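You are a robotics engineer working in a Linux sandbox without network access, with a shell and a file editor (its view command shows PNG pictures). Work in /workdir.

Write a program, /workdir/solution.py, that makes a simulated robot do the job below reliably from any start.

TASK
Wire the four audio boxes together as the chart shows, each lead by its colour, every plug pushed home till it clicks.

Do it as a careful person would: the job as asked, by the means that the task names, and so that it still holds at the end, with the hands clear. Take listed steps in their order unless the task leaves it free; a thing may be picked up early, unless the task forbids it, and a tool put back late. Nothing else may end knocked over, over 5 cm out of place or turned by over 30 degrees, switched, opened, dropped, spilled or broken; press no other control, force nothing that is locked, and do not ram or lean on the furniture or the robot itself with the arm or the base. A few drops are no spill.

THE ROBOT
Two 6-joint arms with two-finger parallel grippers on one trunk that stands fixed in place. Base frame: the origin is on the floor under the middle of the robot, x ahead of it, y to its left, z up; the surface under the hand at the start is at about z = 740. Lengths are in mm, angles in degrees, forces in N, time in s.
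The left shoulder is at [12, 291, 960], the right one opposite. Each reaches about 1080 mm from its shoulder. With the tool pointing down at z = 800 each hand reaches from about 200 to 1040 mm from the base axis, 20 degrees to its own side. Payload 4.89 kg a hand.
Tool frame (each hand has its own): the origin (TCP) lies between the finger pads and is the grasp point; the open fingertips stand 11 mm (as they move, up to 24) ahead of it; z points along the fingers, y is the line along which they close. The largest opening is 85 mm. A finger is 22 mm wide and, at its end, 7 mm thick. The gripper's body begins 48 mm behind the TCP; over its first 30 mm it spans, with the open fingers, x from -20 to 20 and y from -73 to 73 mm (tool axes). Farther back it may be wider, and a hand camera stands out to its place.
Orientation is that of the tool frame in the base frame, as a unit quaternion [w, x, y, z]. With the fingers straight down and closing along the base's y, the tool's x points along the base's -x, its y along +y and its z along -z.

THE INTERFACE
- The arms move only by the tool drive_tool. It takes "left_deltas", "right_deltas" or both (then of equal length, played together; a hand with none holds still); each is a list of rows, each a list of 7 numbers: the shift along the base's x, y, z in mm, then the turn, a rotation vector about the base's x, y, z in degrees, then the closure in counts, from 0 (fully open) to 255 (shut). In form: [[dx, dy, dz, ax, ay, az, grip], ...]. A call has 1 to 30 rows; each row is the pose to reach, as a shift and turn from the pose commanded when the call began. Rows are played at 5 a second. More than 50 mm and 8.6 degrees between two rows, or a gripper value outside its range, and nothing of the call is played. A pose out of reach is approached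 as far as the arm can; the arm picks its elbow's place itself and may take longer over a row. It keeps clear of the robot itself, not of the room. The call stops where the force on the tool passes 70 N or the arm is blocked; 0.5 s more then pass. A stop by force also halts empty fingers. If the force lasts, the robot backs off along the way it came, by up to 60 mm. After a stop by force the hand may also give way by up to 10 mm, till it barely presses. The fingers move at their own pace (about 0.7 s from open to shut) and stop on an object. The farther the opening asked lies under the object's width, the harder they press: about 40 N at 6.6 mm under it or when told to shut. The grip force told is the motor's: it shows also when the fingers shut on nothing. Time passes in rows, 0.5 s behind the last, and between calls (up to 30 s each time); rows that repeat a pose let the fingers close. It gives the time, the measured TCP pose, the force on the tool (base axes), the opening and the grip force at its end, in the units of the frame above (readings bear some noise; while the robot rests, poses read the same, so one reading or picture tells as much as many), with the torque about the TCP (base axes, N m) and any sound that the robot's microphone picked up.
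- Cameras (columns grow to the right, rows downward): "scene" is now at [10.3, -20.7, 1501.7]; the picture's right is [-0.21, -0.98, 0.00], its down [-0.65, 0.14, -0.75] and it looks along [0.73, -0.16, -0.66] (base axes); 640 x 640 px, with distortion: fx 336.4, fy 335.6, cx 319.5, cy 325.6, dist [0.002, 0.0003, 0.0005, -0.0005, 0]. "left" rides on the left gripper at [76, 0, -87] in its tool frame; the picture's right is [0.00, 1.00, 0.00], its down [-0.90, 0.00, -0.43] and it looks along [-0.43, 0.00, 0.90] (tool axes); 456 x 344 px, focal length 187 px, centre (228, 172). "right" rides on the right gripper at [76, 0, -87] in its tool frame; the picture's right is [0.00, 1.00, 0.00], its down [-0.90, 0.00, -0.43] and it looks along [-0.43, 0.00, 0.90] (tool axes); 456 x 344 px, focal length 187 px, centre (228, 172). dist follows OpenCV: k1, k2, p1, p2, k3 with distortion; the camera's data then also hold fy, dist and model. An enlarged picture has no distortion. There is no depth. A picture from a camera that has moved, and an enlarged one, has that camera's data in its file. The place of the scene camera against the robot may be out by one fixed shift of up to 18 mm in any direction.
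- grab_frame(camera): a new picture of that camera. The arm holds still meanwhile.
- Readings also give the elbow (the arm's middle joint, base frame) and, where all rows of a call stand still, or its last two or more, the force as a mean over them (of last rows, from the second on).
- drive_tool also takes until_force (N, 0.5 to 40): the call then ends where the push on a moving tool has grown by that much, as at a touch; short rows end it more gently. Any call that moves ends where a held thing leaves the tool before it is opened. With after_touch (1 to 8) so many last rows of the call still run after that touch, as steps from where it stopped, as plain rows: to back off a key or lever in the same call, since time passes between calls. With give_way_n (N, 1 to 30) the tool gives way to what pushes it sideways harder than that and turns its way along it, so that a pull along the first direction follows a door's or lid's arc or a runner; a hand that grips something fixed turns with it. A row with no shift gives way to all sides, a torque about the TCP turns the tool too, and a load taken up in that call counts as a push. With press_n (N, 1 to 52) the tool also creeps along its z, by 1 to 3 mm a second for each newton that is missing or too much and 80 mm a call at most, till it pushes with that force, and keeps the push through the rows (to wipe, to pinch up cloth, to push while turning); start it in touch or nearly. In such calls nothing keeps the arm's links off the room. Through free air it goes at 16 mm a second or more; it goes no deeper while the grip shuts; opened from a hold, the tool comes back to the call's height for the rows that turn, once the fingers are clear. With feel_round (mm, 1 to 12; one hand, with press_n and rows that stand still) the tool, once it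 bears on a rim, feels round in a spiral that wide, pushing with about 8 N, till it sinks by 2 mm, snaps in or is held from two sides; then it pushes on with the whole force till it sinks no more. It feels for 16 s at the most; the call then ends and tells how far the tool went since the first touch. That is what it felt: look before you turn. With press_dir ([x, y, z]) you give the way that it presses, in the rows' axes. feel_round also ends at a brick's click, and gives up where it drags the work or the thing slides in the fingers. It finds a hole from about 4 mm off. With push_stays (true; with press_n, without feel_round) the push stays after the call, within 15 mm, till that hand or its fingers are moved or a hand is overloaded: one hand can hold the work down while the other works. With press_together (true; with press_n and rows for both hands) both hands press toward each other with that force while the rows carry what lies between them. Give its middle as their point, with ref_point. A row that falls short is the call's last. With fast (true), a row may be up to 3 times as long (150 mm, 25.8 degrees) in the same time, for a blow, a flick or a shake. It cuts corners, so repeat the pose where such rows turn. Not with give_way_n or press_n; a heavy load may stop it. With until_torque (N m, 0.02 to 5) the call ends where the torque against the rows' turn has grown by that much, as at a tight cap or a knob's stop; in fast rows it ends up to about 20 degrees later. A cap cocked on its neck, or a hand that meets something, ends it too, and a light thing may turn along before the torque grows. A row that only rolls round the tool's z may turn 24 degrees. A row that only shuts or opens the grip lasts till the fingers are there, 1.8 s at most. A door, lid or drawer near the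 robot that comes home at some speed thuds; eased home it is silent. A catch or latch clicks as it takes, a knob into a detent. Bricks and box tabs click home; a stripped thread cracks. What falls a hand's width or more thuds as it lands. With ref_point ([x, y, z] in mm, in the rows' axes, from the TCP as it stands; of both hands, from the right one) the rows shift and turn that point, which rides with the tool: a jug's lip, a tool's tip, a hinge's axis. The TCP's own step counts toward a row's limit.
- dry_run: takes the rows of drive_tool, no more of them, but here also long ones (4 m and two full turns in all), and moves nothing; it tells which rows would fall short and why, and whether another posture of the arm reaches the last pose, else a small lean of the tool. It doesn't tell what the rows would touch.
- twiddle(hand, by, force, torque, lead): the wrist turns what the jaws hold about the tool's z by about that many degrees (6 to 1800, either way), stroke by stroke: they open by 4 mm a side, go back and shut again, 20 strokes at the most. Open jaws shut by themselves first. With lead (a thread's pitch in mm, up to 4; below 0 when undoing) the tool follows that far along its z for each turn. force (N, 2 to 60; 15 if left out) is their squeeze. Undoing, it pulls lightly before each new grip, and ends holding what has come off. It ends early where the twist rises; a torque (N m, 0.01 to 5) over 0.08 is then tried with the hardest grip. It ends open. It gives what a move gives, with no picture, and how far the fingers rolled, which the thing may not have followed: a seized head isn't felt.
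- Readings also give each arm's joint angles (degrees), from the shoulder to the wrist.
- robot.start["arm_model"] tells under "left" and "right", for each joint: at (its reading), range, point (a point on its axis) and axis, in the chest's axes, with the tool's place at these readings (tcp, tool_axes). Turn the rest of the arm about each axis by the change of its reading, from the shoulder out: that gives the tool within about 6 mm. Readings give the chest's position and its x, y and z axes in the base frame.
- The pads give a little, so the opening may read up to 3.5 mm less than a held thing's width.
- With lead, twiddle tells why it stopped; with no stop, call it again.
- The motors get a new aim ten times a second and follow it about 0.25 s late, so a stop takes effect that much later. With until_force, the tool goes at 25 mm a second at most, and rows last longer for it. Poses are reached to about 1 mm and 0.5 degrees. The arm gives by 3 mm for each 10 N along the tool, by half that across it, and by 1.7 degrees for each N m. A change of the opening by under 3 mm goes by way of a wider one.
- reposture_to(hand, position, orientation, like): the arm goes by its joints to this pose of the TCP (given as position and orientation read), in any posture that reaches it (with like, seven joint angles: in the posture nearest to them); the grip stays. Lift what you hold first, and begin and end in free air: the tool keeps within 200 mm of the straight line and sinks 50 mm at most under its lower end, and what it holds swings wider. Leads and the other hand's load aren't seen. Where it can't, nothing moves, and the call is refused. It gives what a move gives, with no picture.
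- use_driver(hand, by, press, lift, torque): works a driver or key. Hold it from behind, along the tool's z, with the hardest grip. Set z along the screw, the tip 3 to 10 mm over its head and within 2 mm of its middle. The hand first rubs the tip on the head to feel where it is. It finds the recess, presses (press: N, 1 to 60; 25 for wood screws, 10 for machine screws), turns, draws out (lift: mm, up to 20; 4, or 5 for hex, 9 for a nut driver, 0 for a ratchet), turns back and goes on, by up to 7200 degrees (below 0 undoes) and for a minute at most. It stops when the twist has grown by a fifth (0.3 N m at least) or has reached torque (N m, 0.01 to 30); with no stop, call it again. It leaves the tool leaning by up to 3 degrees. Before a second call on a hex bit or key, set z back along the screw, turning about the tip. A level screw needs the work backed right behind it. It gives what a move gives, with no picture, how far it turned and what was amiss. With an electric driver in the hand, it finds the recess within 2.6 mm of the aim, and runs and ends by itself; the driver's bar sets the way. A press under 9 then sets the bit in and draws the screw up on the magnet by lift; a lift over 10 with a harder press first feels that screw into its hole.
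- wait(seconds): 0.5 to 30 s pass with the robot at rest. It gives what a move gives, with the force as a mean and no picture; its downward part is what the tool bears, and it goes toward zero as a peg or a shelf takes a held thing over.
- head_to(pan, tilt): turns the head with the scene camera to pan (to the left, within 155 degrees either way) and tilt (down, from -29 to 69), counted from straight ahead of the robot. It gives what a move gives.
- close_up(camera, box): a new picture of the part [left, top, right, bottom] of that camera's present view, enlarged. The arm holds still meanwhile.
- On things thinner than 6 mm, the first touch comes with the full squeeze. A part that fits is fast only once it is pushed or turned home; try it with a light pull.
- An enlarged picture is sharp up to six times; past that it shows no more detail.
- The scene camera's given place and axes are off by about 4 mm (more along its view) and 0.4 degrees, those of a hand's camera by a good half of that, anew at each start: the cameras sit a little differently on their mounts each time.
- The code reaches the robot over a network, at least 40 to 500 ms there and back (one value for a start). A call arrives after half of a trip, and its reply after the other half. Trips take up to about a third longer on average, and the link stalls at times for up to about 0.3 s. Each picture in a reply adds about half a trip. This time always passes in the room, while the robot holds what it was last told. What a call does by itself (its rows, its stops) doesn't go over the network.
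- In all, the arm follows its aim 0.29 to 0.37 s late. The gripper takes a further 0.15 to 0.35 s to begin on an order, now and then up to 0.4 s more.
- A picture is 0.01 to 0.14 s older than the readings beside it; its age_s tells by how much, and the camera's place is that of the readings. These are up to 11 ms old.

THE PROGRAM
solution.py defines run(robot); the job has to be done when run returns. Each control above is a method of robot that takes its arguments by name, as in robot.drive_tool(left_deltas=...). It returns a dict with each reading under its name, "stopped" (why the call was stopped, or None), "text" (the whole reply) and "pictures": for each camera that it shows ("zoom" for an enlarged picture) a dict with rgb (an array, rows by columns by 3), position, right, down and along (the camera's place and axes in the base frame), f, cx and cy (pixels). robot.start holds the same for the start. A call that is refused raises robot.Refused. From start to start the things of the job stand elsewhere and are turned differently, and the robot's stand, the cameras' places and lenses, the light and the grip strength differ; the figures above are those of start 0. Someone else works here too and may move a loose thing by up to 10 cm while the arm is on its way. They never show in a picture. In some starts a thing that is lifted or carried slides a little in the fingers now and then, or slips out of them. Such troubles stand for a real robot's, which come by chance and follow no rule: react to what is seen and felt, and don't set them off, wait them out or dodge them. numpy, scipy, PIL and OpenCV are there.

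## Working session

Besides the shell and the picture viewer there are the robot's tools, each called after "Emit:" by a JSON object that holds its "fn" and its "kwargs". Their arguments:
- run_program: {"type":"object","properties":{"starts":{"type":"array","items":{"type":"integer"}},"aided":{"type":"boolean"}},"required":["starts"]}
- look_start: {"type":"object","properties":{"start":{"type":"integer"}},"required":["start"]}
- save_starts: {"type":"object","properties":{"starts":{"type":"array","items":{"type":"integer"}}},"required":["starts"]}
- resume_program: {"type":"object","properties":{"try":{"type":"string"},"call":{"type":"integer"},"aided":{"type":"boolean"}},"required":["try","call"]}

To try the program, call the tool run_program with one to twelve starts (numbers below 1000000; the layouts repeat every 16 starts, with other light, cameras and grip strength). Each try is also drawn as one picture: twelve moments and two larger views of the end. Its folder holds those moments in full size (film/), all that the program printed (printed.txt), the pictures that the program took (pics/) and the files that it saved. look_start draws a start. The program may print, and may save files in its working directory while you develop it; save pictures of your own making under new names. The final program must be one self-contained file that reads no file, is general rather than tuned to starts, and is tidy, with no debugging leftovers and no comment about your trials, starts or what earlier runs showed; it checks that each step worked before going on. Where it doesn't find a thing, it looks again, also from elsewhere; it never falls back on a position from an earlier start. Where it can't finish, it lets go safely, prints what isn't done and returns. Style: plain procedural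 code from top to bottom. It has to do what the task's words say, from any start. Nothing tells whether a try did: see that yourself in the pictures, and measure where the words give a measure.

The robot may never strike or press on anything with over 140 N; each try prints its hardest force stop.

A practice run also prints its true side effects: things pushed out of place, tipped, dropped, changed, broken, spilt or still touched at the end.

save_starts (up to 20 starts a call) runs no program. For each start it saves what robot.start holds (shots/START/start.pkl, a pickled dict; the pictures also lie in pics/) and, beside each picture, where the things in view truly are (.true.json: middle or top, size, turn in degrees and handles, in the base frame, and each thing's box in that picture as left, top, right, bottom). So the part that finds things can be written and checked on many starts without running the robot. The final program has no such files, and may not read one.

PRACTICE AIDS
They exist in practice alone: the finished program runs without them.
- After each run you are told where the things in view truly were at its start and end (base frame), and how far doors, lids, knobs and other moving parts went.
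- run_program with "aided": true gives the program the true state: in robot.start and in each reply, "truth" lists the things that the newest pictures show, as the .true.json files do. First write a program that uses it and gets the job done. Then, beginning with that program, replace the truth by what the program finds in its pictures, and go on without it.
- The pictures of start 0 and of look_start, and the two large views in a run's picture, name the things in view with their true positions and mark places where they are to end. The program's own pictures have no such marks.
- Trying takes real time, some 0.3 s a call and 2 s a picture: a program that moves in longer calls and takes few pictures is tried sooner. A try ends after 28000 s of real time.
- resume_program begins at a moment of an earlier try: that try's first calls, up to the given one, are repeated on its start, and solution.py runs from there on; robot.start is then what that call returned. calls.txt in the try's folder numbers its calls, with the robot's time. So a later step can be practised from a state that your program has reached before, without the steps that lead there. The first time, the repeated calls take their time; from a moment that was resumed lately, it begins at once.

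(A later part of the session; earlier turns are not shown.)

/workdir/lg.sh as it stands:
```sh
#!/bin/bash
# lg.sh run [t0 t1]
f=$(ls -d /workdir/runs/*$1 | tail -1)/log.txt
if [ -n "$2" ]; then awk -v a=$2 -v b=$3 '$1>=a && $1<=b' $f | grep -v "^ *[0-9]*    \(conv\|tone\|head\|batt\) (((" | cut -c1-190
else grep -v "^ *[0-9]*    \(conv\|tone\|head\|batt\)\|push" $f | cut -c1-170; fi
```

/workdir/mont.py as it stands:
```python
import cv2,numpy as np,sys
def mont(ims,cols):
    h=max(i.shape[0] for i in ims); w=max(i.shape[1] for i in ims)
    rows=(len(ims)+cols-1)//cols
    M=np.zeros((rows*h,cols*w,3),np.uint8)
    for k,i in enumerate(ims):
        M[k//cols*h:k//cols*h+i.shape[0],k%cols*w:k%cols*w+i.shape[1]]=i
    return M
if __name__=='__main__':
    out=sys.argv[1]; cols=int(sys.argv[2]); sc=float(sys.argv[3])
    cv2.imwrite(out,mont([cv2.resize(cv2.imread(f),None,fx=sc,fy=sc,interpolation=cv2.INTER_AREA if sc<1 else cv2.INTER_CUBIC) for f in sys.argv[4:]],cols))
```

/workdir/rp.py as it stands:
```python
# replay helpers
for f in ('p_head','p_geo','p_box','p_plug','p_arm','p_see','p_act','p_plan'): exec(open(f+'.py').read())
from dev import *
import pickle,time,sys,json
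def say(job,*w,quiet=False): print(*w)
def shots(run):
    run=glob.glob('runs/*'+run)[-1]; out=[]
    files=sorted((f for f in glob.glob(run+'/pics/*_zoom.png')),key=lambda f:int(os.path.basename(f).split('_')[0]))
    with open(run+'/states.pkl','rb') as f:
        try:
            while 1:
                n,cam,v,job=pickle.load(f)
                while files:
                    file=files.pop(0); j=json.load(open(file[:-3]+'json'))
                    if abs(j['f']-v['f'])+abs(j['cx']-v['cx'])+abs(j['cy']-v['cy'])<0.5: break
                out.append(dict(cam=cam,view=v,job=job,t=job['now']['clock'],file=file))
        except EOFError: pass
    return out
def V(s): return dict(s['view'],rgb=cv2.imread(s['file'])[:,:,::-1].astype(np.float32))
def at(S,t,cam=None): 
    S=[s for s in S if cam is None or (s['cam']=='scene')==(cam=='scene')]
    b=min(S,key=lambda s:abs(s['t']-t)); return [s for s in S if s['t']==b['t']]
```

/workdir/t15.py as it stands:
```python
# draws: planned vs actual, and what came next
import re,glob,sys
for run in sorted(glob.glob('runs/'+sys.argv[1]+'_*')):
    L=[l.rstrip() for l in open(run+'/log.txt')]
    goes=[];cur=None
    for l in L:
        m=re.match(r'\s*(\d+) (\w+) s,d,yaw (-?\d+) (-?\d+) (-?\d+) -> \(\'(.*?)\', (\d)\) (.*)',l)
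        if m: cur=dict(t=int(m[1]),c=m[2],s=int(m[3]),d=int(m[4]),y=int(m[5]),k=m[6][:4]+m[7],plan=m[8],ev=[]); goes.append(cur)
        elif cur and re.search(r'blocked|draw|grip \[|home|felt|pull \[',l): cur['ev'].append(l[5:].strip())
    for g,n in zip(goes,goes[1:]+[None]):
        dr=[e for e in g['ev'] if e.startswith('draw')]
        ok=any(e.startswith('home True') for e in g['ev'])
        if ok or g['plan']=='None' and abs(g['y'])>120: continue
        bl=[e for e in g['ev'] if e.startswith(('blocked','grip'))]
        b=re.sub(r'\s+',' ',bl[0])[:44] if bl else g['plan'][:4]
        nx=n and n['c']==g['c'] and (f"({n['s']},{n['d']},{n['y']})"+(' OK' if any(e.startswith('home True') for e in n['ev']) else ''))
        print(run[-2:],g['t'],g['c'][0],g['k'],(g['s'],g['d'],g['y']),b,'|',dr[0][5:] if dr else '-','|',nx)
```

Emit:
{"fn": "run_program", "kwargs": {"starts": [96,97,98,99,100,101,102,103,104,105,106,107]}}

```text
start 96: the program ran to its end; ended at 1087 s after 573 calls; force stops 0; side effects: none; picture: runs/028_start96/film.png
truly, at the start (base frame, mm): white signal lead middle [778.0, -10.0, 743.0]; white jack plug middle [856.0, -83.0, 746.0], turned -145.0 degrees; white jack plug middle [820.0, -109.0, 746.0], turned -145.0 degrees; red signal lead middle [775.0, 75.0, 743.0]; red jack plug middle [869.0, 23.0, 746.0], turned -131.0 degrees; red jack plug middle [841.0, -11.0, 746.0], turned -131.0 degrees; white signal lead middle [595.0, -138.0, 744.0]; white jack plug middle [697.0, -184.0, 746.0], turned -124.0 degrees; white jack plug middle [664.0, -214.0, 746.0], turned -123.0 degrees; red signal lead middle [694.0, -88.0, 743.0]; red jack plug middle [780.0, -153.0, 746.0], turned -139.0 degrees; red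 jack plug middle [746.0, -182.0, 746.0], turned -139.0 degrees; yellow power lead middle [481.0, -248.0, 742.0]; yellow power plug middle [544.0, -346.0, 746.0], turned -158.0 degrees; yellow power plug middle [503.0, -362.0, 746.0], turned -158.0 degrees; yellow power lead middle [506.0, -111.0, 742.0]
truly, at the end (base frame, mm): white signal lead middle [842.0, -23.0, 756.0]; white jack plug middle [965.0, -28.0, 766.0], turned -132.0 degrees; white jack plug middle [883.0, -124.0, 766.0], turned -135.0 degrees; red signal lead middle [829.0, -29.0, 755.0]; red jack plug middle [941.0, -54.0, 766.0], turned -133.0 degrees; red jack plug middle [858.0, -149.0, 766.0], turned -135.0 degrees; white signal lead middle [704.0, -168.0, 754.0]; white jack plug middle [832.0, -175.0, 766.0], turned -135.0 degrees; white jack plug middle [723.0, -283.0, 766.0], turned -135.0 degrees; red signal lead middle [701.0, -177.0, 752.0]; red jack plug middle [807.0, -200.0, 766.0], turned -135.0 degrees; red jack plug middle [696.0, -307.0, 766.0], turned -135.0 degrees; yellow power lead middle [544.0, -276.0, 752.0]; yellow power plug middle [664.0, -327.0, 766.0], turned -135.0 degrees; yellow power plug middle [564.0, -397.0, 766.0], turned -140.0 degrees; yellow power lead middle [625.0, -222.0, 752.0]
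All twelve plugs have clicked and are seen home.

start 97: the program ran to its end; ended at 779 s after 411 calls; force stops 0; side effects: none; picture: runs/028_start97/film.png
truly, at the start (base frame, mm): white signal lead middle [690.0, -83.0, 744.0]; white jack plug middle [797.0, -72.0, 746.0], turned -95.0 degrees; white jack plug middle [792.0, -116.0, 746.0], turned -98.0 degrees; red signal lead middle [821.0, 75.0, 743.0]; red jack plug middle [911.0, 14.0, 746.0], turned -136.0 degrees; red jack plug middle [879.0, -16.0, 746.0], turned -136.0 degrees; white signal lead middle [569.0, -120.0, 744.0]; white jack plug middle [646.0, -191.0, 746.0], turned -144.0 degrees; white jack plug middle [618.0, -216.0, 746.0], turned -144.0 degrees; red signal lead middle [653.0, -58.0, 745.0]; red jack plug middle [729.0, -137.0, 747.0], turned -144.0 degrees; red jack plug middle [690.0, -157.0, 747.0], turned -149.0 degrees; yellow power lead middle [441.0, -316.0, 742.0]; yellow power plug middle [546.0, -366.0, 746.0], turned -126.0 degrees; yellow power plug middle [520.0, -402.0, 746.0], turned -126.0 degrees; yellow power lead middle [583.0, -191.0, 742.0]
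truly, at the end (base frame, mm): white signal lead middle [816.0, -107.0, 761.0]; white jack plug middle [847.0, -159.0, 766.0], turned -134.0 degrees; white jack plug middle [932.0, -73.0, 766.0], turned -134.0 degrees; red signal lead middle [796.0, -68.0, 751.0]; red jack plug middle [908.0, -99.0, 766.0], turned -135.0 degrees; red jack plug middle [821.0, -183.0, 766.0], turned -136.0 degrees; white signal lead middle [672.0, -194.0, 762.0]; white jack plug middle [796.0, -209.0, 766.0], turned -135.0 degrees; white jack plug middle [687.0, -318.0, 766.0], turned -135.0 degrees; red signal lead middle [708.0, -220.0, 761.0]; red jack plug middle [771.0, -235.0, 766.0], turned -135.0 degrees; red jack plug middle [661.0, -343.0, 766.0], turned -136.0 degrees; yellow power lead middle [507.0, -327.0, 752.0]; yellow power plug middle [628.0, -361.0, 766.0], turned -135.0 degrees; yellow power plug middle [543.0, -449.0, 766.0], turned -135.0 degrees; yellow power lead middle [586.0, -272.0, 752.0]
All twelve plugs have clicked and are seen home.

start 98: the program ran to its end; ended at 955 s after 446 calls; force stops 0; side effects: none; picture: runs/028_start98/film.png
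truly, at the start (base frame, mm): white signal lead middle [797.0, 38.0, 743.0]; white jack plug middle [860.0, -49.0, 746.0], turned -156.0 degrees; white jack plug middle [819.0, -67.0, 746.0], turned -156.0 degrees; red signal lead middle [891.0, 147.0, 743.0]; red jack plug middle [945.0, 54.0, 746.0], turned -162.0 degrees; red jack plug middle [903.0, 40.0, 746.0], turned -162.0 degrees; white signal lead middle [617.0, -146.0, 743.0]; white jack plug middle [706.0, -206.0, 746.0], turned -136.0 degrees; white jack plug middle [675.0, -236.0, 746.0], turned -136.0 degrees; red signal lead middle [724.0, -62.0, 743.0]; red jack plug middle [797.0, -142.0, 746.0], turned -150.0 degrees; red jack plug middle [759.0, -164.0, 746.0], turned -150.0 degrees; yellow power lead middle [405.0, -287.0, 742.0]; yellow power plug middle [520.0, -305.0, 746.0], turned -109.0 degrees; yellow power plug middle [506.0, -346.0, 746.0], turned -109.0 degrees; yellow power lead middle [544.0, -82.0, 743.0]
truly, at the end (base frame, mm): white signal lead middle [851.0, -13.0, 755.0]; white jack plug middle [968.0, -38.0, 766.0], turned -135.0 degrees; white jack plug middle [883.0, -124.0, 766.0], turned -135.0 degrees; red signal lead middle [842.0, -25.0, 753.0]; red jack plug middle [942.0, -63.0, 766.0], turned -135.0 degrees; red jack plug middle [858.0, -149.0, 766.0], turned -136.0 degrees; white signal lead middle [704.0, -167.0, 754.0]; white jack plug middle [832.0, -174.0, 766.0], turned -135.0 degrees; white jack plug middle [722.0, -282.0, 766.0], turned -135.0 degrees; red signal lead middle [689.0, -179.0, 756.0]; red jack plug middle [807.0, -199.0, 766.0], turned -135.0 degrees; red jack plug middle [697.0, -308.0, 766.0], turned -135.0 degrees; yellow power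 lead middle [542.0, -279.0, 752.0]; yellow power plug middle [664.0, -327.0, 766.0], turned -135.0 degrees; yellow power plug middle [563.0, -401.0, 766.0], turned -137.0 degrees; yellow power lead middle [616.0, -226.0, 754.0]
All twelve plugs have clicked and are seen home.

start 99: the program ran to its end; ended at 1087 s after 537 calls; force stops 0; side effects: none; picture: runs/028_start99/film.png
truly, at the start (base frame, mm): white signal lead middle [760.0, -34.0, 743.0]; white jack plug middle [844.0, -100.0, 746.0], turned -140.0 degrees; white jack plug middle [810.0, -128.0, 746.0], turned -140.0 degrees; red signal lead middle [838.0, 42.0, 743.0]; red jack plug middle [906.0, -41.0, 746.0], turned -152.0 degrees; red jack plug middle [867.0, -61.0, 746.0], turned -152.0 degrees; white signal lead middle [619.0, -207.0, 744.0]; white jack plug middle [707.0, -277.0, 746.0], turned -139.0 degrees; white jack plug middle [666.0, -298.0, 747.0], turned -138.0 degrees; red signal lead middle [718.0, -116.0, 743.0]; red jack plug middle [773.0, -209.0, 746.0], turned -161.0 degrees; red jack plug middle [731.0, -223.0, 746.0], turned -161.0 degrees; yellow power lead middle [485.0, -367.0, 742.0]; yellow power plug middle [563.0, -453.0, 746.0], turned -149.0 degrees; yellow power plug middle [526.0, -476.0, 746.0], turned -149.0 degrees; yellow power lead middle [554.0, -213.0, 744.0]
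truly, at the end (base frame, mm): white signal lead middle [838.0, -71.0, 754.0]; white jack plug middle [957.0, -90.0, 766.0], turned -131.0 degrees; white jack plug middle [873.0, -181.0, 766.0], turned -136.0 degrees; red signal lead middle [829.0, -81.0, 755.0]; red jack plug middle [933.0, -117.0, 766.0], turned -132.0 degrees; red jack plug middle [844.0, -203.0, 766.0], turned -136.0 degrees; white signal lead middle [710.0, -230.0, 752.0]; white jack plug middle [821.0, -231.0, 766.0], turned -135.0 degrees; white jack plug middle [723.0, -354.0, 766.0], turned -135.0 degrees; red signal lead middle [703.0, -244.0, 751.0]; red jack plug middle [796.0, -257.0, 766.0], turned -136.0 degrees; red jack plug middle [697.0, -378.0, 766.0], turned -135.0 degrees; yellow power lead middle [543.0, -362.0, 753.0]; yellow power plug middle [664.0, -397.0, 766.0], turned -135.0 degrees; yellow power plug middle [578.0, -483.0, 766.0], turned -135.0 degrees; yellow power lead middle [626.0, -295.0, 757.0]
All plugs have clicked, but none is seen home now in: tone control socket 2.

start 100: the program ran to its end; ended at 813 s after 431 calls; force stops 0; side effects: none; picture: runs/028_start100/film.png
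truly, at the start (base frame, mm): white signal lead middle [791.0, 39.0, 743.0]; white jack plug middle [887.0, -9.0, 746.0], turned -129.0 degrees; white jack plug middle [859.0, -43.0, 746.0], turned -129.0 degrees; red signal lead middle [832.0, 97.0, 743.0]; red jack plug middle [940.0, 88.0, 746.0], turned -106.0 degrees; red jack plug middle [927.0, 46.0, 746.0], turned -106.0 degrees; white signal lead middle [647.0, -115.0, 743.0]; white jack plug middle [731.0, -181.0, 746.0], turned -140.0 degrees; white jack plug middle [698.0, -210.0, 746.0], turned -140.0 degrees; red signal lead middle [696.0, -48.0, 743.0]; red jack plug middle [798.0, -84.0, 746.0], turned -121.0 degrees; red jack plug middle [775.0, -121.0, 746.0], turned -121.0 degrees; yellow power lead middle [500.0, -237.0, 742.0]; yellow power plug middle [604.0, -288.0, 746.0], turned -127.0 degrees; yellow power plug middle [578.0, -323.0, 746.0], turned -127.0 degrees; yellow power lead middle [570.0, -176.0, 742.0]
truly, at the end (base frame, mm): white signal lead middle [876.0, 30.0, 754.0]; white jack plug middle [1001.0, 14.0, 766.0], turned -127.0 degrees; white jack plug middle [908.0, -75.0, 766.0], turned -134.0 degrees; red signal lead middle [866.0, 18.0, 753.0]; red jack plug middle [979.0, -15.0, 766.0], turned -127.0 degrees; red jack plug middle [883.0, -101.0, 766.0], turned -134.0 degrees; white signal lead middle [732.0, -131.0, 754.0]; white jack plug middle [858.0, -127.0, 766.0], turned -133.0 degrees; white jack plug middle [752.0, -246.0, 766.0], turned -133.0 degrees; red signal lead middle [716.0, -147.0, 767.0]; red jack plug middle [728.0, -273.0, 766.0], turned -132.0 degrees; red jack plug middle [833.0, -153.0, 766.0], turned 46.0 degrees; yellow power lead middle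 [585.0, -252.0, 750.0]; yellow power plug middle [696.0, -292.0, 766.0], turned -132.0 degrees; yellow power plug middle [614.0, -378.0, 766.0], turned -135.0 degrees; yellow power lead middle [682.0, -189.0, 756.0]
All twelve plugs have clicked and are seen home.

start 101: the program ran to its end; ended at 1261 s after 609 calls; force stops 0; side effects: none; picture: runs/028_start101/film.png
truly, at the start (base frame, mm): white signal lead middle [752.0, 41.0, 743.0]; white jack plug middle [842.0, -14.0, 747.0], turned -134.0 degrees; white jack plug middle [814.0, -48.0, 746.0], turned -132.0 degrees; red signal lead middle [795.0, 44.0, 744.0]; red jack plug middle [902.0, 55.0, 746.0], turned -96.0 degrees; red jack plug middle [898.0, 10.0, 746.0], turned -96.0 degrees; white signal lead middle [631.0, -96.0, 743.0]; white jack plug middle [701.0, -178.0, 746.0], turned -151.0 degrees; white jack plug middle [662.0, -199.0, 746.0], turned -151.0 degrees; red signal lead middle [689.0, -30.0, 743.0]; red jack plug middle [762.0, -109.0, 746.0], turned -149.0 degrees; red jack plug middle [724.0, -132.0, 746.0], turned -149.0 degrees; yellow power lead middle [434.0, -313.0, 742.0]; yellow power plug middle [550.0, -324.0, 746.0], turned -106.0 degrees; yellow power plug middle [538.0, -366.0, 746.0], turned -106.0 degrees; yellow power lead middle [565.0, -227.0, 742.0]
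truly, at the end (base frame, mm): white signal lead middle [881.0, -18.0, 764.0]; white jack plug middle [962.0, -21.0, 766.0], turned -139.0 degrees; white jack plug middle [883.0, -123.0, 766.0], turned -135.0 degrees; red signal lead middle [825.0, -28.0, 751.0]; red jack plug middle [935.0, -45.0, 766.0], turned -139.0 degrees; red jack plug middle [856.0, -148.0, 766.0], turned -135.0 degrees; white signal lead middle [704.0, -165.0, 754.0]; white jack plug middle [831.0, -173.0, 766.0], turned -135.0 degrees; white jack plug middle [723.0, -283.0, 766.0], turned -135.0 degrees; red signal lead middle [690.0, -181.0, 753.0]; red jack plug middle [806.0, -200.0, 766.0], turned -135.0 degrees; red jack plug middle [697.0, -308.0, 766.0], turned -135.0 degrees; yellow power lead middle [544.0, -290.0, 753.0]; yellow power plug middle [664.0, -327.0, 766.0], turned -135.0 degrees; yellow power plug middle [579.0, -413.0, 766.0], turned -136.0 degrees; yellow power lead middle [618.0, -241.0, 753.0]
All twelve plugs have clicked and are seen home.

start 102: the program ran to its end; ended at 736 s after 392 calls; force stops 0; side effects: none; picture: runs/028_start102/film.png
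truly, at the start (base frame, mm): white signal lead middle [616.0, 22.0, 743.0]; white jack plug middle [717.0, -15.0, 746.0], turned -122.0 degrees; white jack plug middle [693.0, -52.0, 746.0], turned -122.0 degrees; red signal lead middle [682.0, 137.0, 743.0]; red jack plug middle [773.0, 80.0, 746.0], turned -134.0 degrees; red jack plug middle [743.0, 49.0, 746.0], turned -134.0 degrees; white signal lead middle [534.0, -100.0, 743.0]; white jack plug middle [605.0, -181.0, 746.0], turned -151.0 degrees; white jack plug middle [567.0, -202.0, 746.0], turned -151.0 degrees; red signal lead middle [575.0, -30.0, 743.0]; red jack plug middle [669.0, -83.0, 746.0], turned -132.0 degrees; red jack plug middle [640.0, -116.0, 746.0], turned -131.0 degrees; yellow power lead middle [268.0, -203.0, 742.0]; yellow power plug middle [384.0, -215.0, 746.0], turned -107.0 degrees; yellow power plug middle [371.0, -257.0, 746.0], turned -107.0 degrees; yellow power lead middle [425.0, -138.0, 742.0]
truly, at the end (base frame, mm): white signal lead middle [739.0, 12.0, 755.0]; white jack plug middle [863.0, -2.0, 766.0], turned -135.0 degrees; white jack plug middle [775.0, -87.0, 766.0], turned -135.0 degrees; red signal lead middle [725.0, 4.0, 755.0]; red jack plug middle [837.0, -28.0, 766.0], turned -136.0 degrees; red jack plug middle [750.0, -113.0, 766.0], turned -135.0 degrees; white signal lead middle [598.0, -132.0, 754.0]; white jack plug middle [725.0, -139.0, 766.0], turned -134.0 degrees; white jack plug middle [617.0, -248.0, 766.0], turned -135.0 degrees; red signal lead middle [582.0, -144.0, 754.0]; red jack plug middle [700.0, -165.0, 766.0], turned -135.0 degrees; red jack plug middle [590.0, -272.0, 766.0], turned -135.0 degrees; yellow power lead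 middle [440.0, -243.0, 754.0]; yellow power plug middle [558.0, -291.0, 766.0], turned -135.0 degrees; yellow power plug middle [461.0, -366.0, 766.0], turned -141.0 degrees; yellow power lead middle [514.0, -191.0, 754.0]
All twelve plugs have clicked and are seen home.

start 103: the program ran to its end; ended at 889 s after 458 calls; force stops 0; side effects: none; picture: runs/028_start103/film.png
truly, at the start (base frame, mm): white signal lead middle [665.0, -101.0, 743.0]; white jack plug middle [767.0, -132.0, 746.0], turned -119.0 degrees; white jack plug middle [746.0, -170.0, 746.0], turned -119.0 degrees; red signal lead middle [831.0, 16.0, 743.0]; red jack plug middle [906.0, -62.0, 746.0], turned -148.0 degrees; red jack plug middle [868.0, -85.0, 746.0], turned -148.0 degrees; white signal lead middle [529.0, -206.0, 743.0]; white jack plug middle [629.0, -244.0, 746.0], turned -123.0 degrees; white jack plug middle [605.0, -281.0, 746.0], turned -123.0 degrees; red signal lead middle [651.0, -170.0, 743.0]; red jack plug middle [741.0, -229.0, 746.0], turned -135.0 degrees; red jack plug middle [710.0, -260.0, 746.0], turned -135.0 degrees; yellow power lead middle [362.0, -349.0, 742.0]; yellow power plug middle [471.0, -391.0, 746.0], turned -122.0 degrees; yellow power plug middle [447.0, -428.0, 746.0], turned -122.0 degrees; yellow power lead middle [494.0, -350.0, 742.0]
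truly, at the end (base frame, mm): white signal lead middle [813.0, -121.0, 755.0]; white jack plug middle [935.0, -132.0, 766.0], turned -133.0 degrees; white jack plug middle [848.0, -230.0, 766.0], turned -135.0 degrees; red signal lead middle [800.0, -131.0, 753.0]; red jack plug middle [910.0, -158.0, 766.0], turned -133.0 degrees; red jack plug middle [821.0, -254.0, 766.0], turned -135.0 degrees; white signal lead middle [672.0, -267.0, 753.0]; white jack plug middle [797.0, -280.0, 766.0], turned -135.0 degrees; white jack plug middle [681.0, -379.0, 766.0], turned -135.0 degrees; red signal lead middle [648.0, -281.0, 756.0]; red jack plug middle [771.0, -306.0, 766.0], turned -135.0 degrees; red jack plug middle [655.0, -404.0, 766.0], turned -135.0 degrees; yellow power lead middle [501.0, -394.0, 753.0]; yellow power plug middle [622.0, -421.0, 766.0], turned -135.0 degrees; yellow power plug middle [542.0, -518.0, 766.0], turned -135.0 degrees; yellow power lead middle [585.0, -340.0, 752.0]
All twelve plugs have clicked and are seen home.

start 104: the program ran to its end; ended at 1004 s after 459 calls; force stops 0; side effects: none; picture: runs/028_start104/film.png
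truly, at the start (base frame, mm): white signal lead middle [745.0, 28.0, 743.0]; white jack plug middle [834.0, -32.0, 746.0], turned -135.0 degrees; white jack plug middle [803.0, -63.0, 746.0], turned -135.0 degrees; red signal lead middle [800.0, 124.0, 743.0]; red jack plug middle [882.0, 53.0, 746.0], turned -143.0 degrees; red jack plug middle [847.0, 26.0, 746.0], turned -143.0 degrees; white signal lead middle [584.0, -118.0, 744.0]; white jack plug middle [676.0, -175.0, 746.0], turned -134.0 degrees; white jack plug middle [643.0, -206.0, 746.0], turned -137.0 degrees; red signal lead middle [654.0, -37.0, 743.0]; red jack plug middle [749.0, -88.0, 746.0], turned -130.0 degrees; red jack plug middle [721.0, -122.0, 746.0], turned -130.0 degrees; yellow power lead middle [499.0, -284.0, 742.0]; yellow power plug middle [567.0, -378.0, 746.0], turned -155.0 degrees; yellow power plug middle [527.0, -397.0, 746.0], turned -155.0 degrees; yellow power lead middle [589.0, -159.0, 744.0]
truly, at the end (base frame, mm): white signal lead middle [839.0, -4.0, 754.0]; white jack plug middle [962.0, -28.0, 766.0], turned -133.0 degrees; white jack plug middle [866.0, -108.0, 766.0], turned -132.0 degrees; red signal lead middle [826.0, -17.0, 758.0]; red jack plug middle [937.0, -54.0, 766.0], turned -133.0 degrees; red jack plug middle [842.0, -135.0, 766.0], turned -132.0 degrees; white signal lead middle [710.0, -184.0, 766.0]; white jack plug middle [817.0, -161.0, 766.0], turned -131.0 degrees; white jack plug middle [725.0, -278.0, 766.0], turned -141.0 degrees; red signal lead middle [674.0, -175.0, 762.0]; red jack plug middle [794.0, -188.0, 766.0], turned -132.0 degrees; red jack plug middle [697.0, -301.0, 766.0], turned -141.0 degrees; yellow power lead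 middle [543.0, -286.0, 754.0]; yellow power plug middle [663.0, -316.0, 766.0], turned -140.0 degrees; yellow power plug middle [578.0, -413.0, 766.0], turned -135.0 degrees; yellow power lead middle [660.0, -240.0, 766.0]
All twelve plugs have clicked and are seen home.

start 105: the program ran to its end; ended at 850 s after 424 calls; force stops 0; side effects: none; picture: runs/028_start105/film.png
truly, at the start (base frame, mm): white signal lead middle [741.0, 74.0, 743.0]; white jack plug middle [816.0, -3.0, 746.0], turned -147.0 degrees; white jack plug middle [779.0, -26.0, 746.0], turned -147.0 degrees; red signal lead middle [815.0, 167.0, 743.0]; red jack plug middle [882.0, 83.0, 746.0], turned -153.0 degrees; red jack plug middle [843.0, 63.0, 746.0], turned -153.0 degrees; white signal lead middle [575.0, -22.0, 743.0]; white jack plug middle [642.0, -107.0, 746.0], turned -154.0 degrees; white jack plug middle [602.0, -126.0, 746.0], turned -154.0 degrees; red signal lead middle [639.0, 21.0, 743.0]; red jack plug middle [733.0, -32.0, 746.0], turned -131.0 degrees; red jack plug middle [703.0, -65.0, 746.0], turned -131.0 degrees; yellow power lead middle [375.0, -269.0, 742.0]; yellow power plug middle [492.0, -275.0, 746.0], turned -104.0 degrees; yellow power plug middle [481.0, -317.0, 746.0], turned -104.0 degrees; yellow power lead middle [523.0, -179.0, 742.0]
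truly, at the end (base frame, mm): white signal lead middle [816.0, 27.0, 755.0]; white jack plug middle [932.0, 6.0, 766.0], turned -136.0 degrees; white jack plug middle [847.0, -88.0, 766.0], turned -135.0 degrees; red signal lead middle [807.0, 14.0, 754.0]; red jack plug middle [906.0, -18.0, 766.0], turned -137.0 degrees; red jack plug middle [822.0, -113.0, 766.0], turned -135.0 degrees; white signal lead middle [672.0, -125.0, 753.0]; white jack plug middle [796.0, -139.0, 766.0], turned -135.0 degrees; white jack plug middle [686.0, -247.0, 766.0], turned -135.0 degrees; red signal lead middle [646.0, -150.0, 756.0]; red jack plug middle [770.0, -164.0, 766.0], turned -135.0 degrees; red jack plug middle [662.0, -273.0, 766.0], turned -135.0 degrees; yellow power lead middle [509.0, -255.0, 753.0]; yellow power plug middle [629.0, -292.0, 766.0], turned -135.0 degrees; yellow power plug middle [543.0, -378.0, 766.0], turned -135.0 degrees; yellow power lead middle [585.0, -199.0, 753.0]
All twelve plugs have clicked and are seen home.

start 106: the program ran to its end; ended at 930 s after 445 calls; force stops 0; side effects: none; picture: runs/028_start106/film.png
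truly, at the start (base frame, mm): white signal lead middle [765.0, -16.0, 743.0]; white jack plug middle [860.0, -67.0, 746.0], turned -130.0 degrees; white jack plug middle [831.0, -100.0, 746.0], turned -130.0 degrees; red signal lead middle [826.0, 19.0, 743.0]; red jack plug middle [931.0, -4.0, 746.0], turned -114.0 degrees; red jack plug middle [913.0, -44.0, 746.0], turned -114.0 degrees; white signal lead middle [637.0, -136.0, 743.0]; white jack plug middle [729.0, -190.0, 746.0], turned -133.0 degrees; white jack plug middle [699.0, -223.0, 746.0], turned -133.0 degrees; red signal lead middle [719.0, -127.0, 743.0]; red jack plug middle [822.0, -159.0, 746.0], turned -119.0 degrees; red jack plug middle [800.0, -198.0, 746.0], turned -119.0 degrees; yellow power lead middle [504.0, -245.0, 755.0]; yellow power plug middle [571.0, -339.0, 746.0], turned -156.0 degrees; yellow power plug middle [533.0, -354.0, 746.0], turned -157.0 degrees; yellow power lead middle [566.0, -204.0, 742.0]
truly, at the end (base frame, mm): white signal lead middle [884.0, -56.0, 756.0]; white jack plug middle [1007.0, -63.0, 766.0], turned -140.0 degrees; white jack plug middle [918.0, -159.0, 766.0], turned -135.0 degrees; red signal lead middle [869.0, -60.0, 755.0]; red jack plug middle [980.0, -87.0, 766.0], turned -141.0 degrees; red jack plug middle [892.0, -183.0, 766.0], turned -135.0 degrees; white signal lead middle [735.0, -188.0, 752.0]; white jack plug middle [866.0, -209.0, 766.0], turned -135.0 degrees; white jack plug middle [741.0, -300.0, 766.0], turned -135.0 degrees; red signal lead middle [720.0, -205.0, 754.0]; red jack plug middle [841.0, -235.0, 766.0], turned -135.0 degrees; red jack plug middle [716.0, -325.0, 766.0], turned -135.0 degrees; yellow power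 lead middle [564.0, -314.0, 762.0]; yellow power plug middle [683.0, -344.0, 766.0], turned -135.0 degrees; yellow power plug middle [602.0, -438.0, 767.0], turned -136.0 degrees; yellow power lead middle [651.0, -266.0, 753.0]
All twelve plugs have clicked and are seen home.

start 107: the program ran to its end; ended at 1199 s after 588 calls; force stops 0; side effects: none; picture: runs/028_start107/film.png
truly, at the start (base frame, mm): white signal lead middle [713.0, 38.0, 744.0]; white jack plug middle [806.0, -15.0, 746.0], turned -130.0 degrees; white jack plug middle [776.0, -49.0, 746.0], turned -132.0 degrees; red signal lead middle [767.0, 108.0, 743.0]; red jack plug middle [866.0, 66.0, 746.0], turned -125.0 degrees; red jack plug middle [840.0, 30.0, 746.0], turned -125.0 degrees; white signal lead middle [553.0, -39.0, 743.0]; white jack plug middle [642.0, -99.0, 746.0], turned -136.0 degrees; white jack plug middle [610.0, -130.0, 746.0], turned -136.0 degrees; red signal lead middle [677.0, 13.0, 744.0]; red jack plug middle [741.0, -72.0, 747.0], turned -154.0 degrees; red jack plug middle [700.0, -94.0, 746.0], turned -158.0 degrees; yellow power lead middle [420.0, -152.0, 744.0]; yellow power plug middle [488.0, -242.0, 746.0], turned -154.0 degrees; yellow power plug middle [453.0, -267.0, 746.0], turned -151.0 degrees; yellow power lead middle [437.0, -123.0, 744.0]
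truly, at the end (base frame, mm): white signal lead middle [817.0, -37.0, 763.0]; white jack plug middle [846.0, -88.0, 766.0], turned -134.0 degrees; white jack plug middle [918.0, 16.0, 766.0], turned -131.0 degrees; red signal lead middle [783.0, 3.0, 750.0]; red jack plug middle [894.0, -10.0, 766.0], turned -132.0 degrees; red jack plug middle [822.0, -113.0, 766.0], turned -135.0 degrees; white signal lead middle [696.0, -114.0, 756.0]; white jack plug middle [796.0, -139.0, 766.0], turned -135.0 degrees; white jack plug middle [687.0, -247.0, 766.0], turned -135.0 degrees; red signal lead middle [697.0, -143.0, 760.0]; red jack plug middle [771.0, -164.0, 766.0], turned -136.0 degrees; red jack plug middle [662.0, -273.0, 766.0], turned -136.0 degrees; yellow power lead middle [508.0, -254.0, 752.0]; yellow power plug middle [629.0, -291.0, 766.0], turned -135.0 degrees; yellow power plug middle [542.0, -377.0, 766.0], turned -135.0 degrees; yellow power lead middle [623.0, -210.0, 762.0]
All twelve plugs have clicked and are seen home.
```

```bash
cd /workdir; ./lg.sh 028_start99 | cut -c1-170 | grep -v "look\|soft" | tail -90
```

```text
 562   box (([ 0.9,  0.1, -0. ]), ([0.8, 0. ]))
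 562   held [ 0.3 -0.1  0.3] [-0.  0. -0.] 1.0 1
 570   in 18.2 [-5.7, 4.0, 1.3]
 575   home True [0.7 0.1 0.3] 10
 591 survey 9 [('y', 2.0), ('y', 2.0), ('w', 1.9)]
 591   ends [(4, 1.9), (4, 1.9), (41, 0.8), (45, 0.6)]
 591 white s,d,yaw -45 58 -33 -> ('tone control', 0) ['right', 35, 0, 741, 4]
 600   blocked False 240 9
 616    stop: row 5 (right hand): the force on the tool changed by as much as was asked; the  {'until_force': 3.5}
 616   draw cord 0 227 51 to -14 80 short 1.6 w 2.9
 631 survey 9 [('y', 2.0), ('y', 2.0), ('w', 1.9)]
 631   ends [(4, 1.9), (4, 1.9), (41, 0.9), (46, 0.5)]
 631 white s,d,yaw -18 48 -43 -> ('tone control', 0) ['right', 22, 0, 722, -12]
 641   crowded 211 slide 314 -43 room -13
 641   blocked False 211 -13
 658    stop: row 3 (right hand): the force on the tool changed by as much as was asked; the  {'until_force': 3.5}
 658   draw relief 0 200 26 to -7 85 short 0.4 w 3.2
 673 survey 9 [('y', 2.0), ('y', 2.0), ('w', 2.0)]
 673   ends [(3, 2.0), (3, 2.0), (43, 0.8), (47, 0.6)]
 673 white s,d,yaw -15 47 -43 -> ('tone control', 0) ['right', 15, 0, 708, -10]
 683   crowded 139 slide 264 -51 room -10
 683   blocked False 139 -8
 699    stop: row 3 (right hand): the force on the tool changed by as much as was asked; the  {'until_force': 3.5}
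 699   draw cord 0 290 39 to -24 84 short 0.2 w 3.0
 714 survey 9 [('y', 2.0), ('y', 2.0), ('w', 1.9)]
 714   ends [(5, 1.9), (5, 1.9), (47, 0.6), (42, 0.8)]
 714 white s,d,yaw -17 44 -42 -> ('tone control', 0) ['right', 15, 0, 708, -11]
 723   crowded 198 slide 307 -51 room -12
 723   blocked False 198 -11
 740    stop: row 3 (right hand): the force on the tool changed by as much as was asked; the  {'until_force': 3.5}
 740   draw cord 0 374 39 to -6 81 short 0.5 w 3.5
 755 survey 9 [('y', 2.0), ('y', 2.0), ('w', 1.9)]
 755   ends [(5, 1.9), (5, 1.9), (46, 0.6), (44, 0.7)]
 755 white s,d,yaw -17 43 -40 -> ('tone control', 0) ['right', 15, 0, 708, -11]
 764   crowded 205 slide 307 -51 room -12
 764   blocked False 205 -11
 781    stop: row 3 (right hand): the force on the tool changed by as much as was asked; the  {'until_force': 3.5}
 781   draw cord 0 464 39 to -25 82 short 0.2 w 3.2
 796   doubtful {('tone control', 1)}
 796 survey 9 [('y', 2.0), ('y', 2.0), ('w', 2.0)]
 796   ends [(3, 2.0), (3, 2.0), (42, 0.8), (46, 0.6)]
 796 white s,d,yaw -20 45 -35 -> ('tone control', 0) ['right', 22, 0, 707, -13]
 805   crowded 231 slide 326 -35 room -13
 805   blocked False 231 -13
 822    stop: row 5 (right hand): the force on the tool changed by as much as was asked; the  {'until_force': 3.5}
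 822   draw relief 0 475 26 to -97 37 short -0.4 w 3.1
 836   doubtful {('tone control', 1)}
 836 survey 9 [('y', 2.0), ('y', 2.0), ('w', 1.9)]
 836   ends [(5, 1.9), (4, 1.9), (39, 1.0), (42, 0.8)]
 836 white s,d,yaw -36 38 -34 -> ('tone control', 0) ['right', 22, 0, 722, -14]
 846   crowded 466 slide 280 -35 room -13
 846   blocked False 280 -13
 862    stop: row 3 (right hand): the force on the tool changed by as much as was asked; the  {'until_force': 3.5}
 862   draw cord 0 272 63 to -73 35 short 1.3 w 4.6
 877   doubtful {('tone control', 1)}
 877 survey 9 [('y', 2.0), ('y', 2.0), ('w', 1.5)]
 877   ends [(32, 1.5), (28, 1.1), (34, 0.3), (34, 0.5)]
 877 white s,d,yaw -43 37 -38 -> ('tone control', 0) ['right', 22, 0, 738, -13]
 886   crowded 375 slide 220 -27 room -14
 886   blocked False 220 -14
 903   draw relief 0 152 27 to -75 47 short 1.3 w 6.6
 918   doubtful {('tone control', 1)}
 918 survey 9 [('y', 2.0), ('y', 2.0), ('w', 1.9)]
 918   ends [(7, 1.9), (7, 1.9), (46, 0.6), (44, 0.9)]
 918 white s,d,yaw -74 45 -5 -> ('tone control', 0) ['right', 22, 0, 710, 7]
 936   grip [0, 0, 24, 0] True w 12.7
 944   box (([ 1. , -0. ,  0.5]), ([0.8, 0. , 0. , 0.3, 0. ]))
 944   held [0.4 0.3 0.6] [-0. -0. -1.] 1.0 1
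 951   in 18.8 [-6.2, 3.2, 0.5]
 956   home True [0.8 0.7 0.4] 9
 972   doubtful {('tone control', 1)}
 972 survey 10 [('y', 2.0), ('y', 2.0)]
 972 order [4] 4.4 [3.4 5.6]
 972 yellow s,d,yaw 203 69 -59 -> ('tone control', 4) ['right', 22, 0, 564, 7]
 990   grip [0, 0, 22, 0] True w 11.0
1004   box (([ 0.3,  0. , -0.1]), ([0. , 0. , 0.3, 0. , 0.3]))
1004   held [-1.3 -0.3  1.4] [-1. -0. -2.] 0.82 4
1010   in 1.6 [-3.2, -0.4, 1.8]
1013   home True [ 1.5 -0.5 -0.1] 9
1028   doubtful {('tone control', 1)}
1028 survey 11 [('y', 2.0)]
1028   ends [(5, 2.0), (5, 2.0), (47, 0.5), (47, 0.4)]
1028 yellow s,d,yaw 232 106 -43 -> ('battery', 0) ['right', 22, 0, 467, 7]
1047   grip [14, -5, 18, 0] True w 11.1
1064   box (([-0.5,  0.7,  0.1]), ([0.4, 0. ]))
1064   held [-1.   0.9  1.4] [-0.  5. -1.] 0.93 1
1068   in 2.5 [-1.5, 0.7, -0.7]
1072   home True [0.5 0.3 0.7] 8
1086   doubtful {('tone control', 1)}
1086 troubles [0, 8, 0, 0, 0, 0, 0, 0, 0, 0, 0, 0]
```

View /workdir/runs/028_start99/film.png

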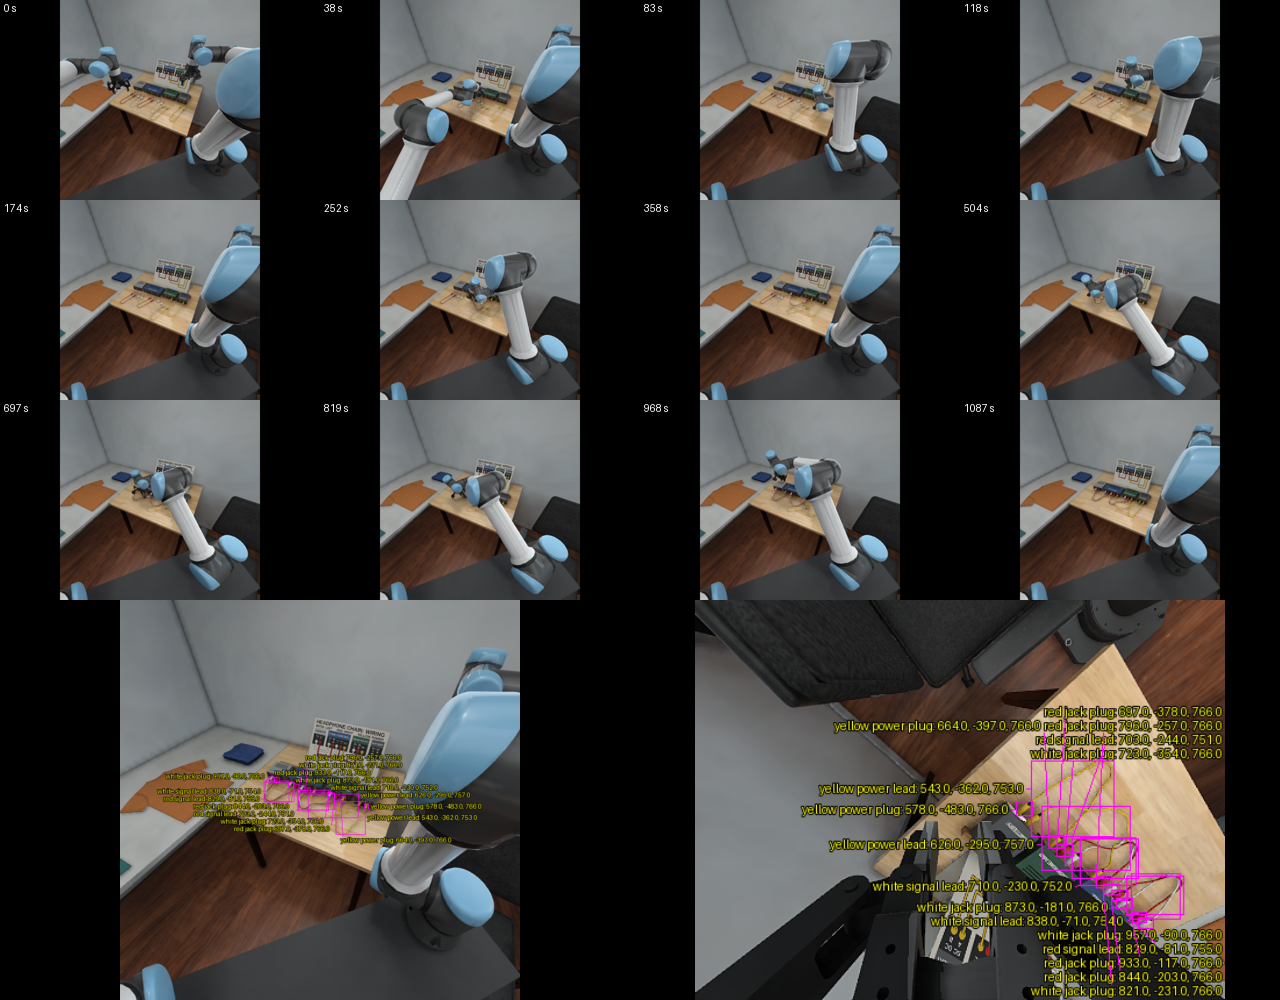

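```bash
cd /workdir && ls runs/028_start99 runs/028_start99/film; head -5 runs/028_start99/printed.txt; grep -c "" runs/028_start99/calls.txt; tail -5 runs/028_start99/calls.txt | cut -c1-300; cat lg.sh pics.py ph.py; python t15.py 028
```

```text
runs/028_start99:
calls.txt
film
film.png
log.txt
pics
printed.txt
solution.py
states.pkl

runs/028_start99/film:
00_0s.png
01_38s.png
02_83s.png
03_118s.png
04_174s.png
05_252s.png
06_358s.png
07_504s.png
08_697s.png
09_819s.png
10_968s.png
11_1087s.png
All plugs have clicked, but none is seen home now in: tone control socket 2.
537
533 1085.8 s drive_tool
534 1086.0 s close_up
535 1086.4 s close_up
536 1086.7 s close_up
537 1087.1 s close_up
#!/bin/bash
# lg.sh run [t0 t1]
f=$(ls -d /workdir/runs/*$1 | tail -1)/log.txt
if [ -n "$2" ]; then awk -v a=$2 -v b=$3 '$1>=a && $1<=b' $f | grep -v "^ *[0-9]*    \(conv\|tone\|head\|batt\) (((" | cut -c1-190
else grep -v "^ *[0-9]*    \(conv\|tone\|head\|batt\)\|push" $f | cut -c1-170; fi
import sys,re,glob,os,cv2,numpy as np
from mont import mont
# pics.py run t0 t1 [cols] [scale] [filter]
run=glob.glob('runs/*'+sys.argv[1])[-1]; t0,t1=float(sys.argv[2]),float(sys.argv[3])
cols=int(sys.argv[4]) if len(sys.argv)>4 else 4; sc=float(sys.argv[5]) if len(sys.argv)>5 else 1
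ts=[float(l.split()[1]) for l in open(run+'/calls.txt') if 'close_up' in l or 'grab_frame' in l]
ns=[int(os.path.basename(f).split('_')[0]) for f in glob.glob(run+'/pics/*.png')]
T=dict(zip(sorted(n for n in ns if n),ts))
ims=[]
for f in sorted(glob.glob(run+'/pics/*.png')):
    n=int(os.path.basename(f).split('_')[0])
    if t0<=T.get(n,-1)<=t1:
        im=cv2.imread(f)
        if len(sys.argv)>6 and (sys.argv[6]=='s')!=(im.shape[0]==640): continue
        k=456*sc/im.shape[1]; im=cv2.resize(im,None,fx=k,fy=k,interpolation=cv2.INTER_AREA)
        cv2.putText(im,f'{n} t={T[n]:.0f}',(4,16),0,.55,(255,0,255),2); ims.append(im)
print(len(ims)); cv2.imwrite('v/a.png',mont(ims[:24],cols))
# ph.py run t[s|h][k] ... : chosen pictures; s2 = third scene picture of that survey
import sys,re
from rp import *
from mont import mont
S=shots(sys.argv[1]); ims=[]
for a in sys.argv[2:]:
    m=re.match(r'(\d+)([sh])(\d*)',a); L=at(S,int(m[1]),'scene' if m[2]=='s' else 'hand'); s=L[min(int(m[3] or 0),len(L)-1)]
    im=cv2.imread(s['file'])
    if m[2]=='s': im=im[80:563]
    im=cv2.resize(im,(456,344),interpolation=cv2.INTER_AREA); cv2.putText(im,f"{sys.argv[1][-2:]} t={s['t']:.0f}",(4,16),0,.6,(255,0,255),2); ims.append(im)
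cv2.imwrite('v/a.png',mont(ims,3 if len(ims) in(3,5,6,9) else 4))
00 448 y head2 (277, 66, 19) blocked False 39 16 | relief 24 89 26 to 221 63 short 0.5 w 2.0 | (177,31,66) OK
00 717 r tone3 (42, 83, 35) blocked False 471 17 | cord 0 71 74 to 4 86 short -0.5 w 3.4 | (16,105,71) OK
01 512 r head1 (44, 122, -13) blocked False 341 43 | cord 0 34 63 to 79 110 short 0.0 w 3.4 | (70,108,-7)
01 552 r head1 (70, 108, -7) grip [0, 0, 24, 0] True w 12.8 | - | (61,124,-9)
01 608 r head1 (61, 124, -9) blocked True 4 49 | cord 0 81 63 to 46 88 short 0.3 w 3.0 | (49,90,-5) OK
01 706 r tone3 (-9, 33, 45) blocked False 547 -13 | cord 0 394 51 to 45 51 short 3.7 w 0.3 | (-9,31,47)
01 748 r tone3 (-9, 31, 47) blocked False 228 -13 | cord 0 393 51 to 30 39 short 3.4 w 0.0 | (-9,31,47)
01 790 r tone3 (-9, 31, 47) blocked False 225 -13 | cord 0 475 51 to 30 39 short 3.4 w 0.0 | (-9,30,47)
01 832 r tone3 (-9, 30, 47) blocked False 236 -14 | cord 0 555 63 to 47 41 short 3.7 w 0.0 | (-9,30,49)
01 874 r tone3 (-9, 30, 49) blocked False 232 -14 | cord 0 643 63 to 47 40 short 3.9 w 0.1 | (-9,30,48)
01 917 r tone3 (-9, 30, 48) blocked False 224 -13 | cord 0 705 39 to 52 80 short 0.3 w 3.1 | (39,41,22) OK
01 1020 w conv0 (-36, 93, -37) blocked False 91 24 | cord 0 208 39 to -93 89 short 0.1 w 3.0 | (-14,107,-25) OK
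01 1117 w conv0 (-21, 82, -75) grip [7, 2, 20, 2] True w 3.0 | - | (-9,74,-79)
01 1152 w conv0 (-9, 74, -79) blocked True 1 1 | cord 0 102 99 to -3 109 short 0.4 w 2.6 | (-20,78,-71) OK
03 435 r tone3 (-12, 34, 47) blocked False 527 -13 | cord 0 326 87 to -49 42 short 1.4 w 2.6 | (-29,37,47)
03 477 r tone3 (-29, 37, 47) blocked False 92 -6 | cord 0 292 75 to -64 50 short 3.1 w 1.1 | (-29,39,47)
03 517 r tone3 (-29, 39, 47) blocked False 83 -5 | pin 0 229 33 to -13 94 short 3.3 w 6.5 | (-10,91,52) OK
03 786 w conv0 (-146, 108, 49) blocked False 383 36 | cord 0 42 51 to -119 82 short 0.5 w 3.1 | (-135,84,48) OK
04 139 w head0 (140, 72, -42) blocked False 22 47 | pin 0 33 33 to 104 65 short -0.6 w 6.7 | (103,65,-36) OK
04 512 w conv0 (-105, 91, -2) grip [0, 0, 24, 0] False w 23.3 | - | (-60,95,2)
04 544 w tone0 (-60, 95, 2) blocked False 112 35 | pin 0 49 33 to -79 62 short 0.5 w 6.3 | (-109,84,-2) OK
04 845 y head2 (329, 35, -18) blocked False 137 -9 | cord 0 13 39 to 316 69 short -0.6 w 3.7 | (315,66,-20) OK
05 709 w tone0 (-65, 92, -45) blocked False 262 38 | cord 0 52 87 to -30 85 short -0.0 w 2.6 | (-34,74,-47)
05 752 w tone0 (-34, 74, -47) blocked False 48 5 | relief 0 96 26 to -45 112 short 2.5 w 0.0 | (-36,94,-51) OK
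06 733 r tone3 (-12, 33, 39) blocked False 551 -13 | cord 0 439 99 to -24 71 short 2.9 w 0.3 | (-12,33,44)
06 777 r tone3 (-12, 33, 44) blocked False 271 -13 | cord 0 371 51 to 43 54 short 2.8 w 0.0 | (-9,32,45)
06 821 r tone3 (-9, 32, 45) blocked False 267 -14 | cord 0 393 51 to 28 45 short 2.9 w 0.0 | (17,36,35) OK
07 397 w head0 (124, 147, 1) blocked False 264 83 | relief 0 37 26 to 152 196 short 0.7 w 7.2 | (162,189,-19) OK
07 500 w tone2 (79, 138, 36) blocked False 459 78 | cord 0 65 62 to 43 146 short -0.2 w 2.7 | (55,130,51)
07 541 w tone2 (55, 130, 51) blocked False 40 49 | cord 0 54 98 to 19 124 short 0.3 w 2.1 | (19,120,57) OK
07 702 y batt0 (143, 35, 10) blocked False 229 -13 | cord 0 333 63 to 104 40 short 3.1 w 0.2 | (159,34,-9)
07 740 y batt0 (159, 34, -9) blocked False 317 -13 | cord 0 345 39 to 120 29 short 2.2 w 3.0 | (147,34,-5)
07 778 y batt0 (147, 34, -5) blocked False 309 -13 | cord 0 507 99 to 116 23 short 2.7 w 0.2 | (147,34,-5)
07 816 y batt0 (147, 34, -5) blocked False 313 -13 | cord 0 563 75 to 111 26 short 2.9 w 0.0 | (148,33,-3)
07 855 y batt0 (148, 33, -3) blocked False 331 -13 | cord 0 606 51 to 112 26 short 3.0 w 1.9 | (152,33,-9)
07 891 y batt0 (152, 33, -9) blocked False 308 -13 | cord 0 671 39 to 112 34 short 3.0 w 2.3 | (165,38,-17)
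07 931 y batt0 (165, 38, -17) blocked False 243 -13 | relief 24 300 26 to 205 78 short 4.1 w 1.5 | (192,123,-30) OK
07 1029 w conv0 (-47, 138, 71) blocked False 188 60 | relief 0 10 27 to -13 148 short 0.0 w 7.0 | (-16,88,75) OK
96 457 w head0 (155, 88, -35) blocked False 160 43 | relief 0 20 26 to 186 110 short 0.2 w 6.7 | (194,114,-57) OK
96 614 y tone4 (165, 84, -67) blocked False 107 11 | pin 0 68 29 to 151 119 short 3.7 w 0.3 | (158,86,-60)
96 654 y tone4 (158, 86, -60) blocked False 89 13 | cord 0 205 39 to 197 84 short 3.4 w 3.8 | (175,73,-58)
96 694 y tone4 (175, 73, -58) blocked False 94 10 | relief 0 196 26 to 200 105 short 4.8 w 3.0 | (172,78,-41)
96 733 y tone4 (172, 78, -41) blocked False 88 7 | cord 0 214 39 to 208 86 short 0.8 w 3.6 | (175,75,-47)
96 771 y tone4 (175, 75, -47) blocked False 73 11 | relief 0 288 27 to 172 109 short 3.1 w 3.2 | (158,93,-40)
96 809 y tone4 (158, 93, -40) blocked False 77 21 | cord 0 276 39 to 172 129 short 2.6 w 3.2 | (159,94,-47)
96 848 y tone4 (159, 94, -47) blocked False 84 23 | pin 0 319 29 to 145 148 short -0.6 w 5.6 | (156,95,-45)
96 886 y tone4 (156, 95, -45) blocked False 65 22 | relief 0 243 26 to 193 86 short 0.6 w 5.4 | (193,80,-53) OK
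97 331 r tone3 (23, 85, 51) blocked False 40 27 | pin 0 58 33 to 62 75 short -0.3 w 6.4 | (58,71,47) OK
98 511 y tone4 (80, 134, 63) blocked False 68 68 | cord 0 28 51 to 103 103 short 0.2 w 3.3 | (99,108,67) OK
98 802 w tone0 (-47, 66, -38) blocked False 414 8 | cord 0 227 39 to -18 90 short 0.8 w 3.6 | (-24,67,-43)
98 847 w tone0 (-24, 67, -43) blocked False 34 0 | relief 0 102 26 to -15 103 short 3.1 w 2.3 | (-9,98,-59) OK
99 591 w tone0 (-45, 58, -33) blocked False 240 9 | cord 0 227 51 to -14 80 short 1.6 w 2.9 | (-18,48,-43)
99 631 w tone0 (-18, 48, -43) blocked False 211 -13 | relief 0 200 26 to -7 85 short 0.4 w 3.2 | (-15,47,-43)
99 673 w tone0 (-15, 47, -43) blocked False 139 -8 | cord 0 290 39 to -24 84 short 0.2 w 3.0 | (-17,44,-42)
99 714 w tone0 (-17, 44, -42) blocked False 198 -11 | cord 0 374 39 to -6 81 short 0.5 w 3.5 | (-17,43,-40)
99 755 w tone0 (-17, 43, -40) blocked False 205 -11 | cord 0 464 39 to -25 82 short 0.2 w 3.2 | (-20,45,-35)
99 796 w tone0 (-20, 45, -35) blocked False 231 -13 | relief 0 475 26 to -97 37 short -0.4 w 3.1 | (-36,38,-34)
99 836 w tone0 (-36, 38, -34) blocked False 280 -13 | cord 0 272 63 to -73 35 short 1.3 w 4.6 | (-43,37,-38)
99 877 w tone0 (-43, 37, -38) blocked False 220 -14 | relief 0 152 27 to -75 47 short 1.3 w 6.6 | (-74,45,-5) OK
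```

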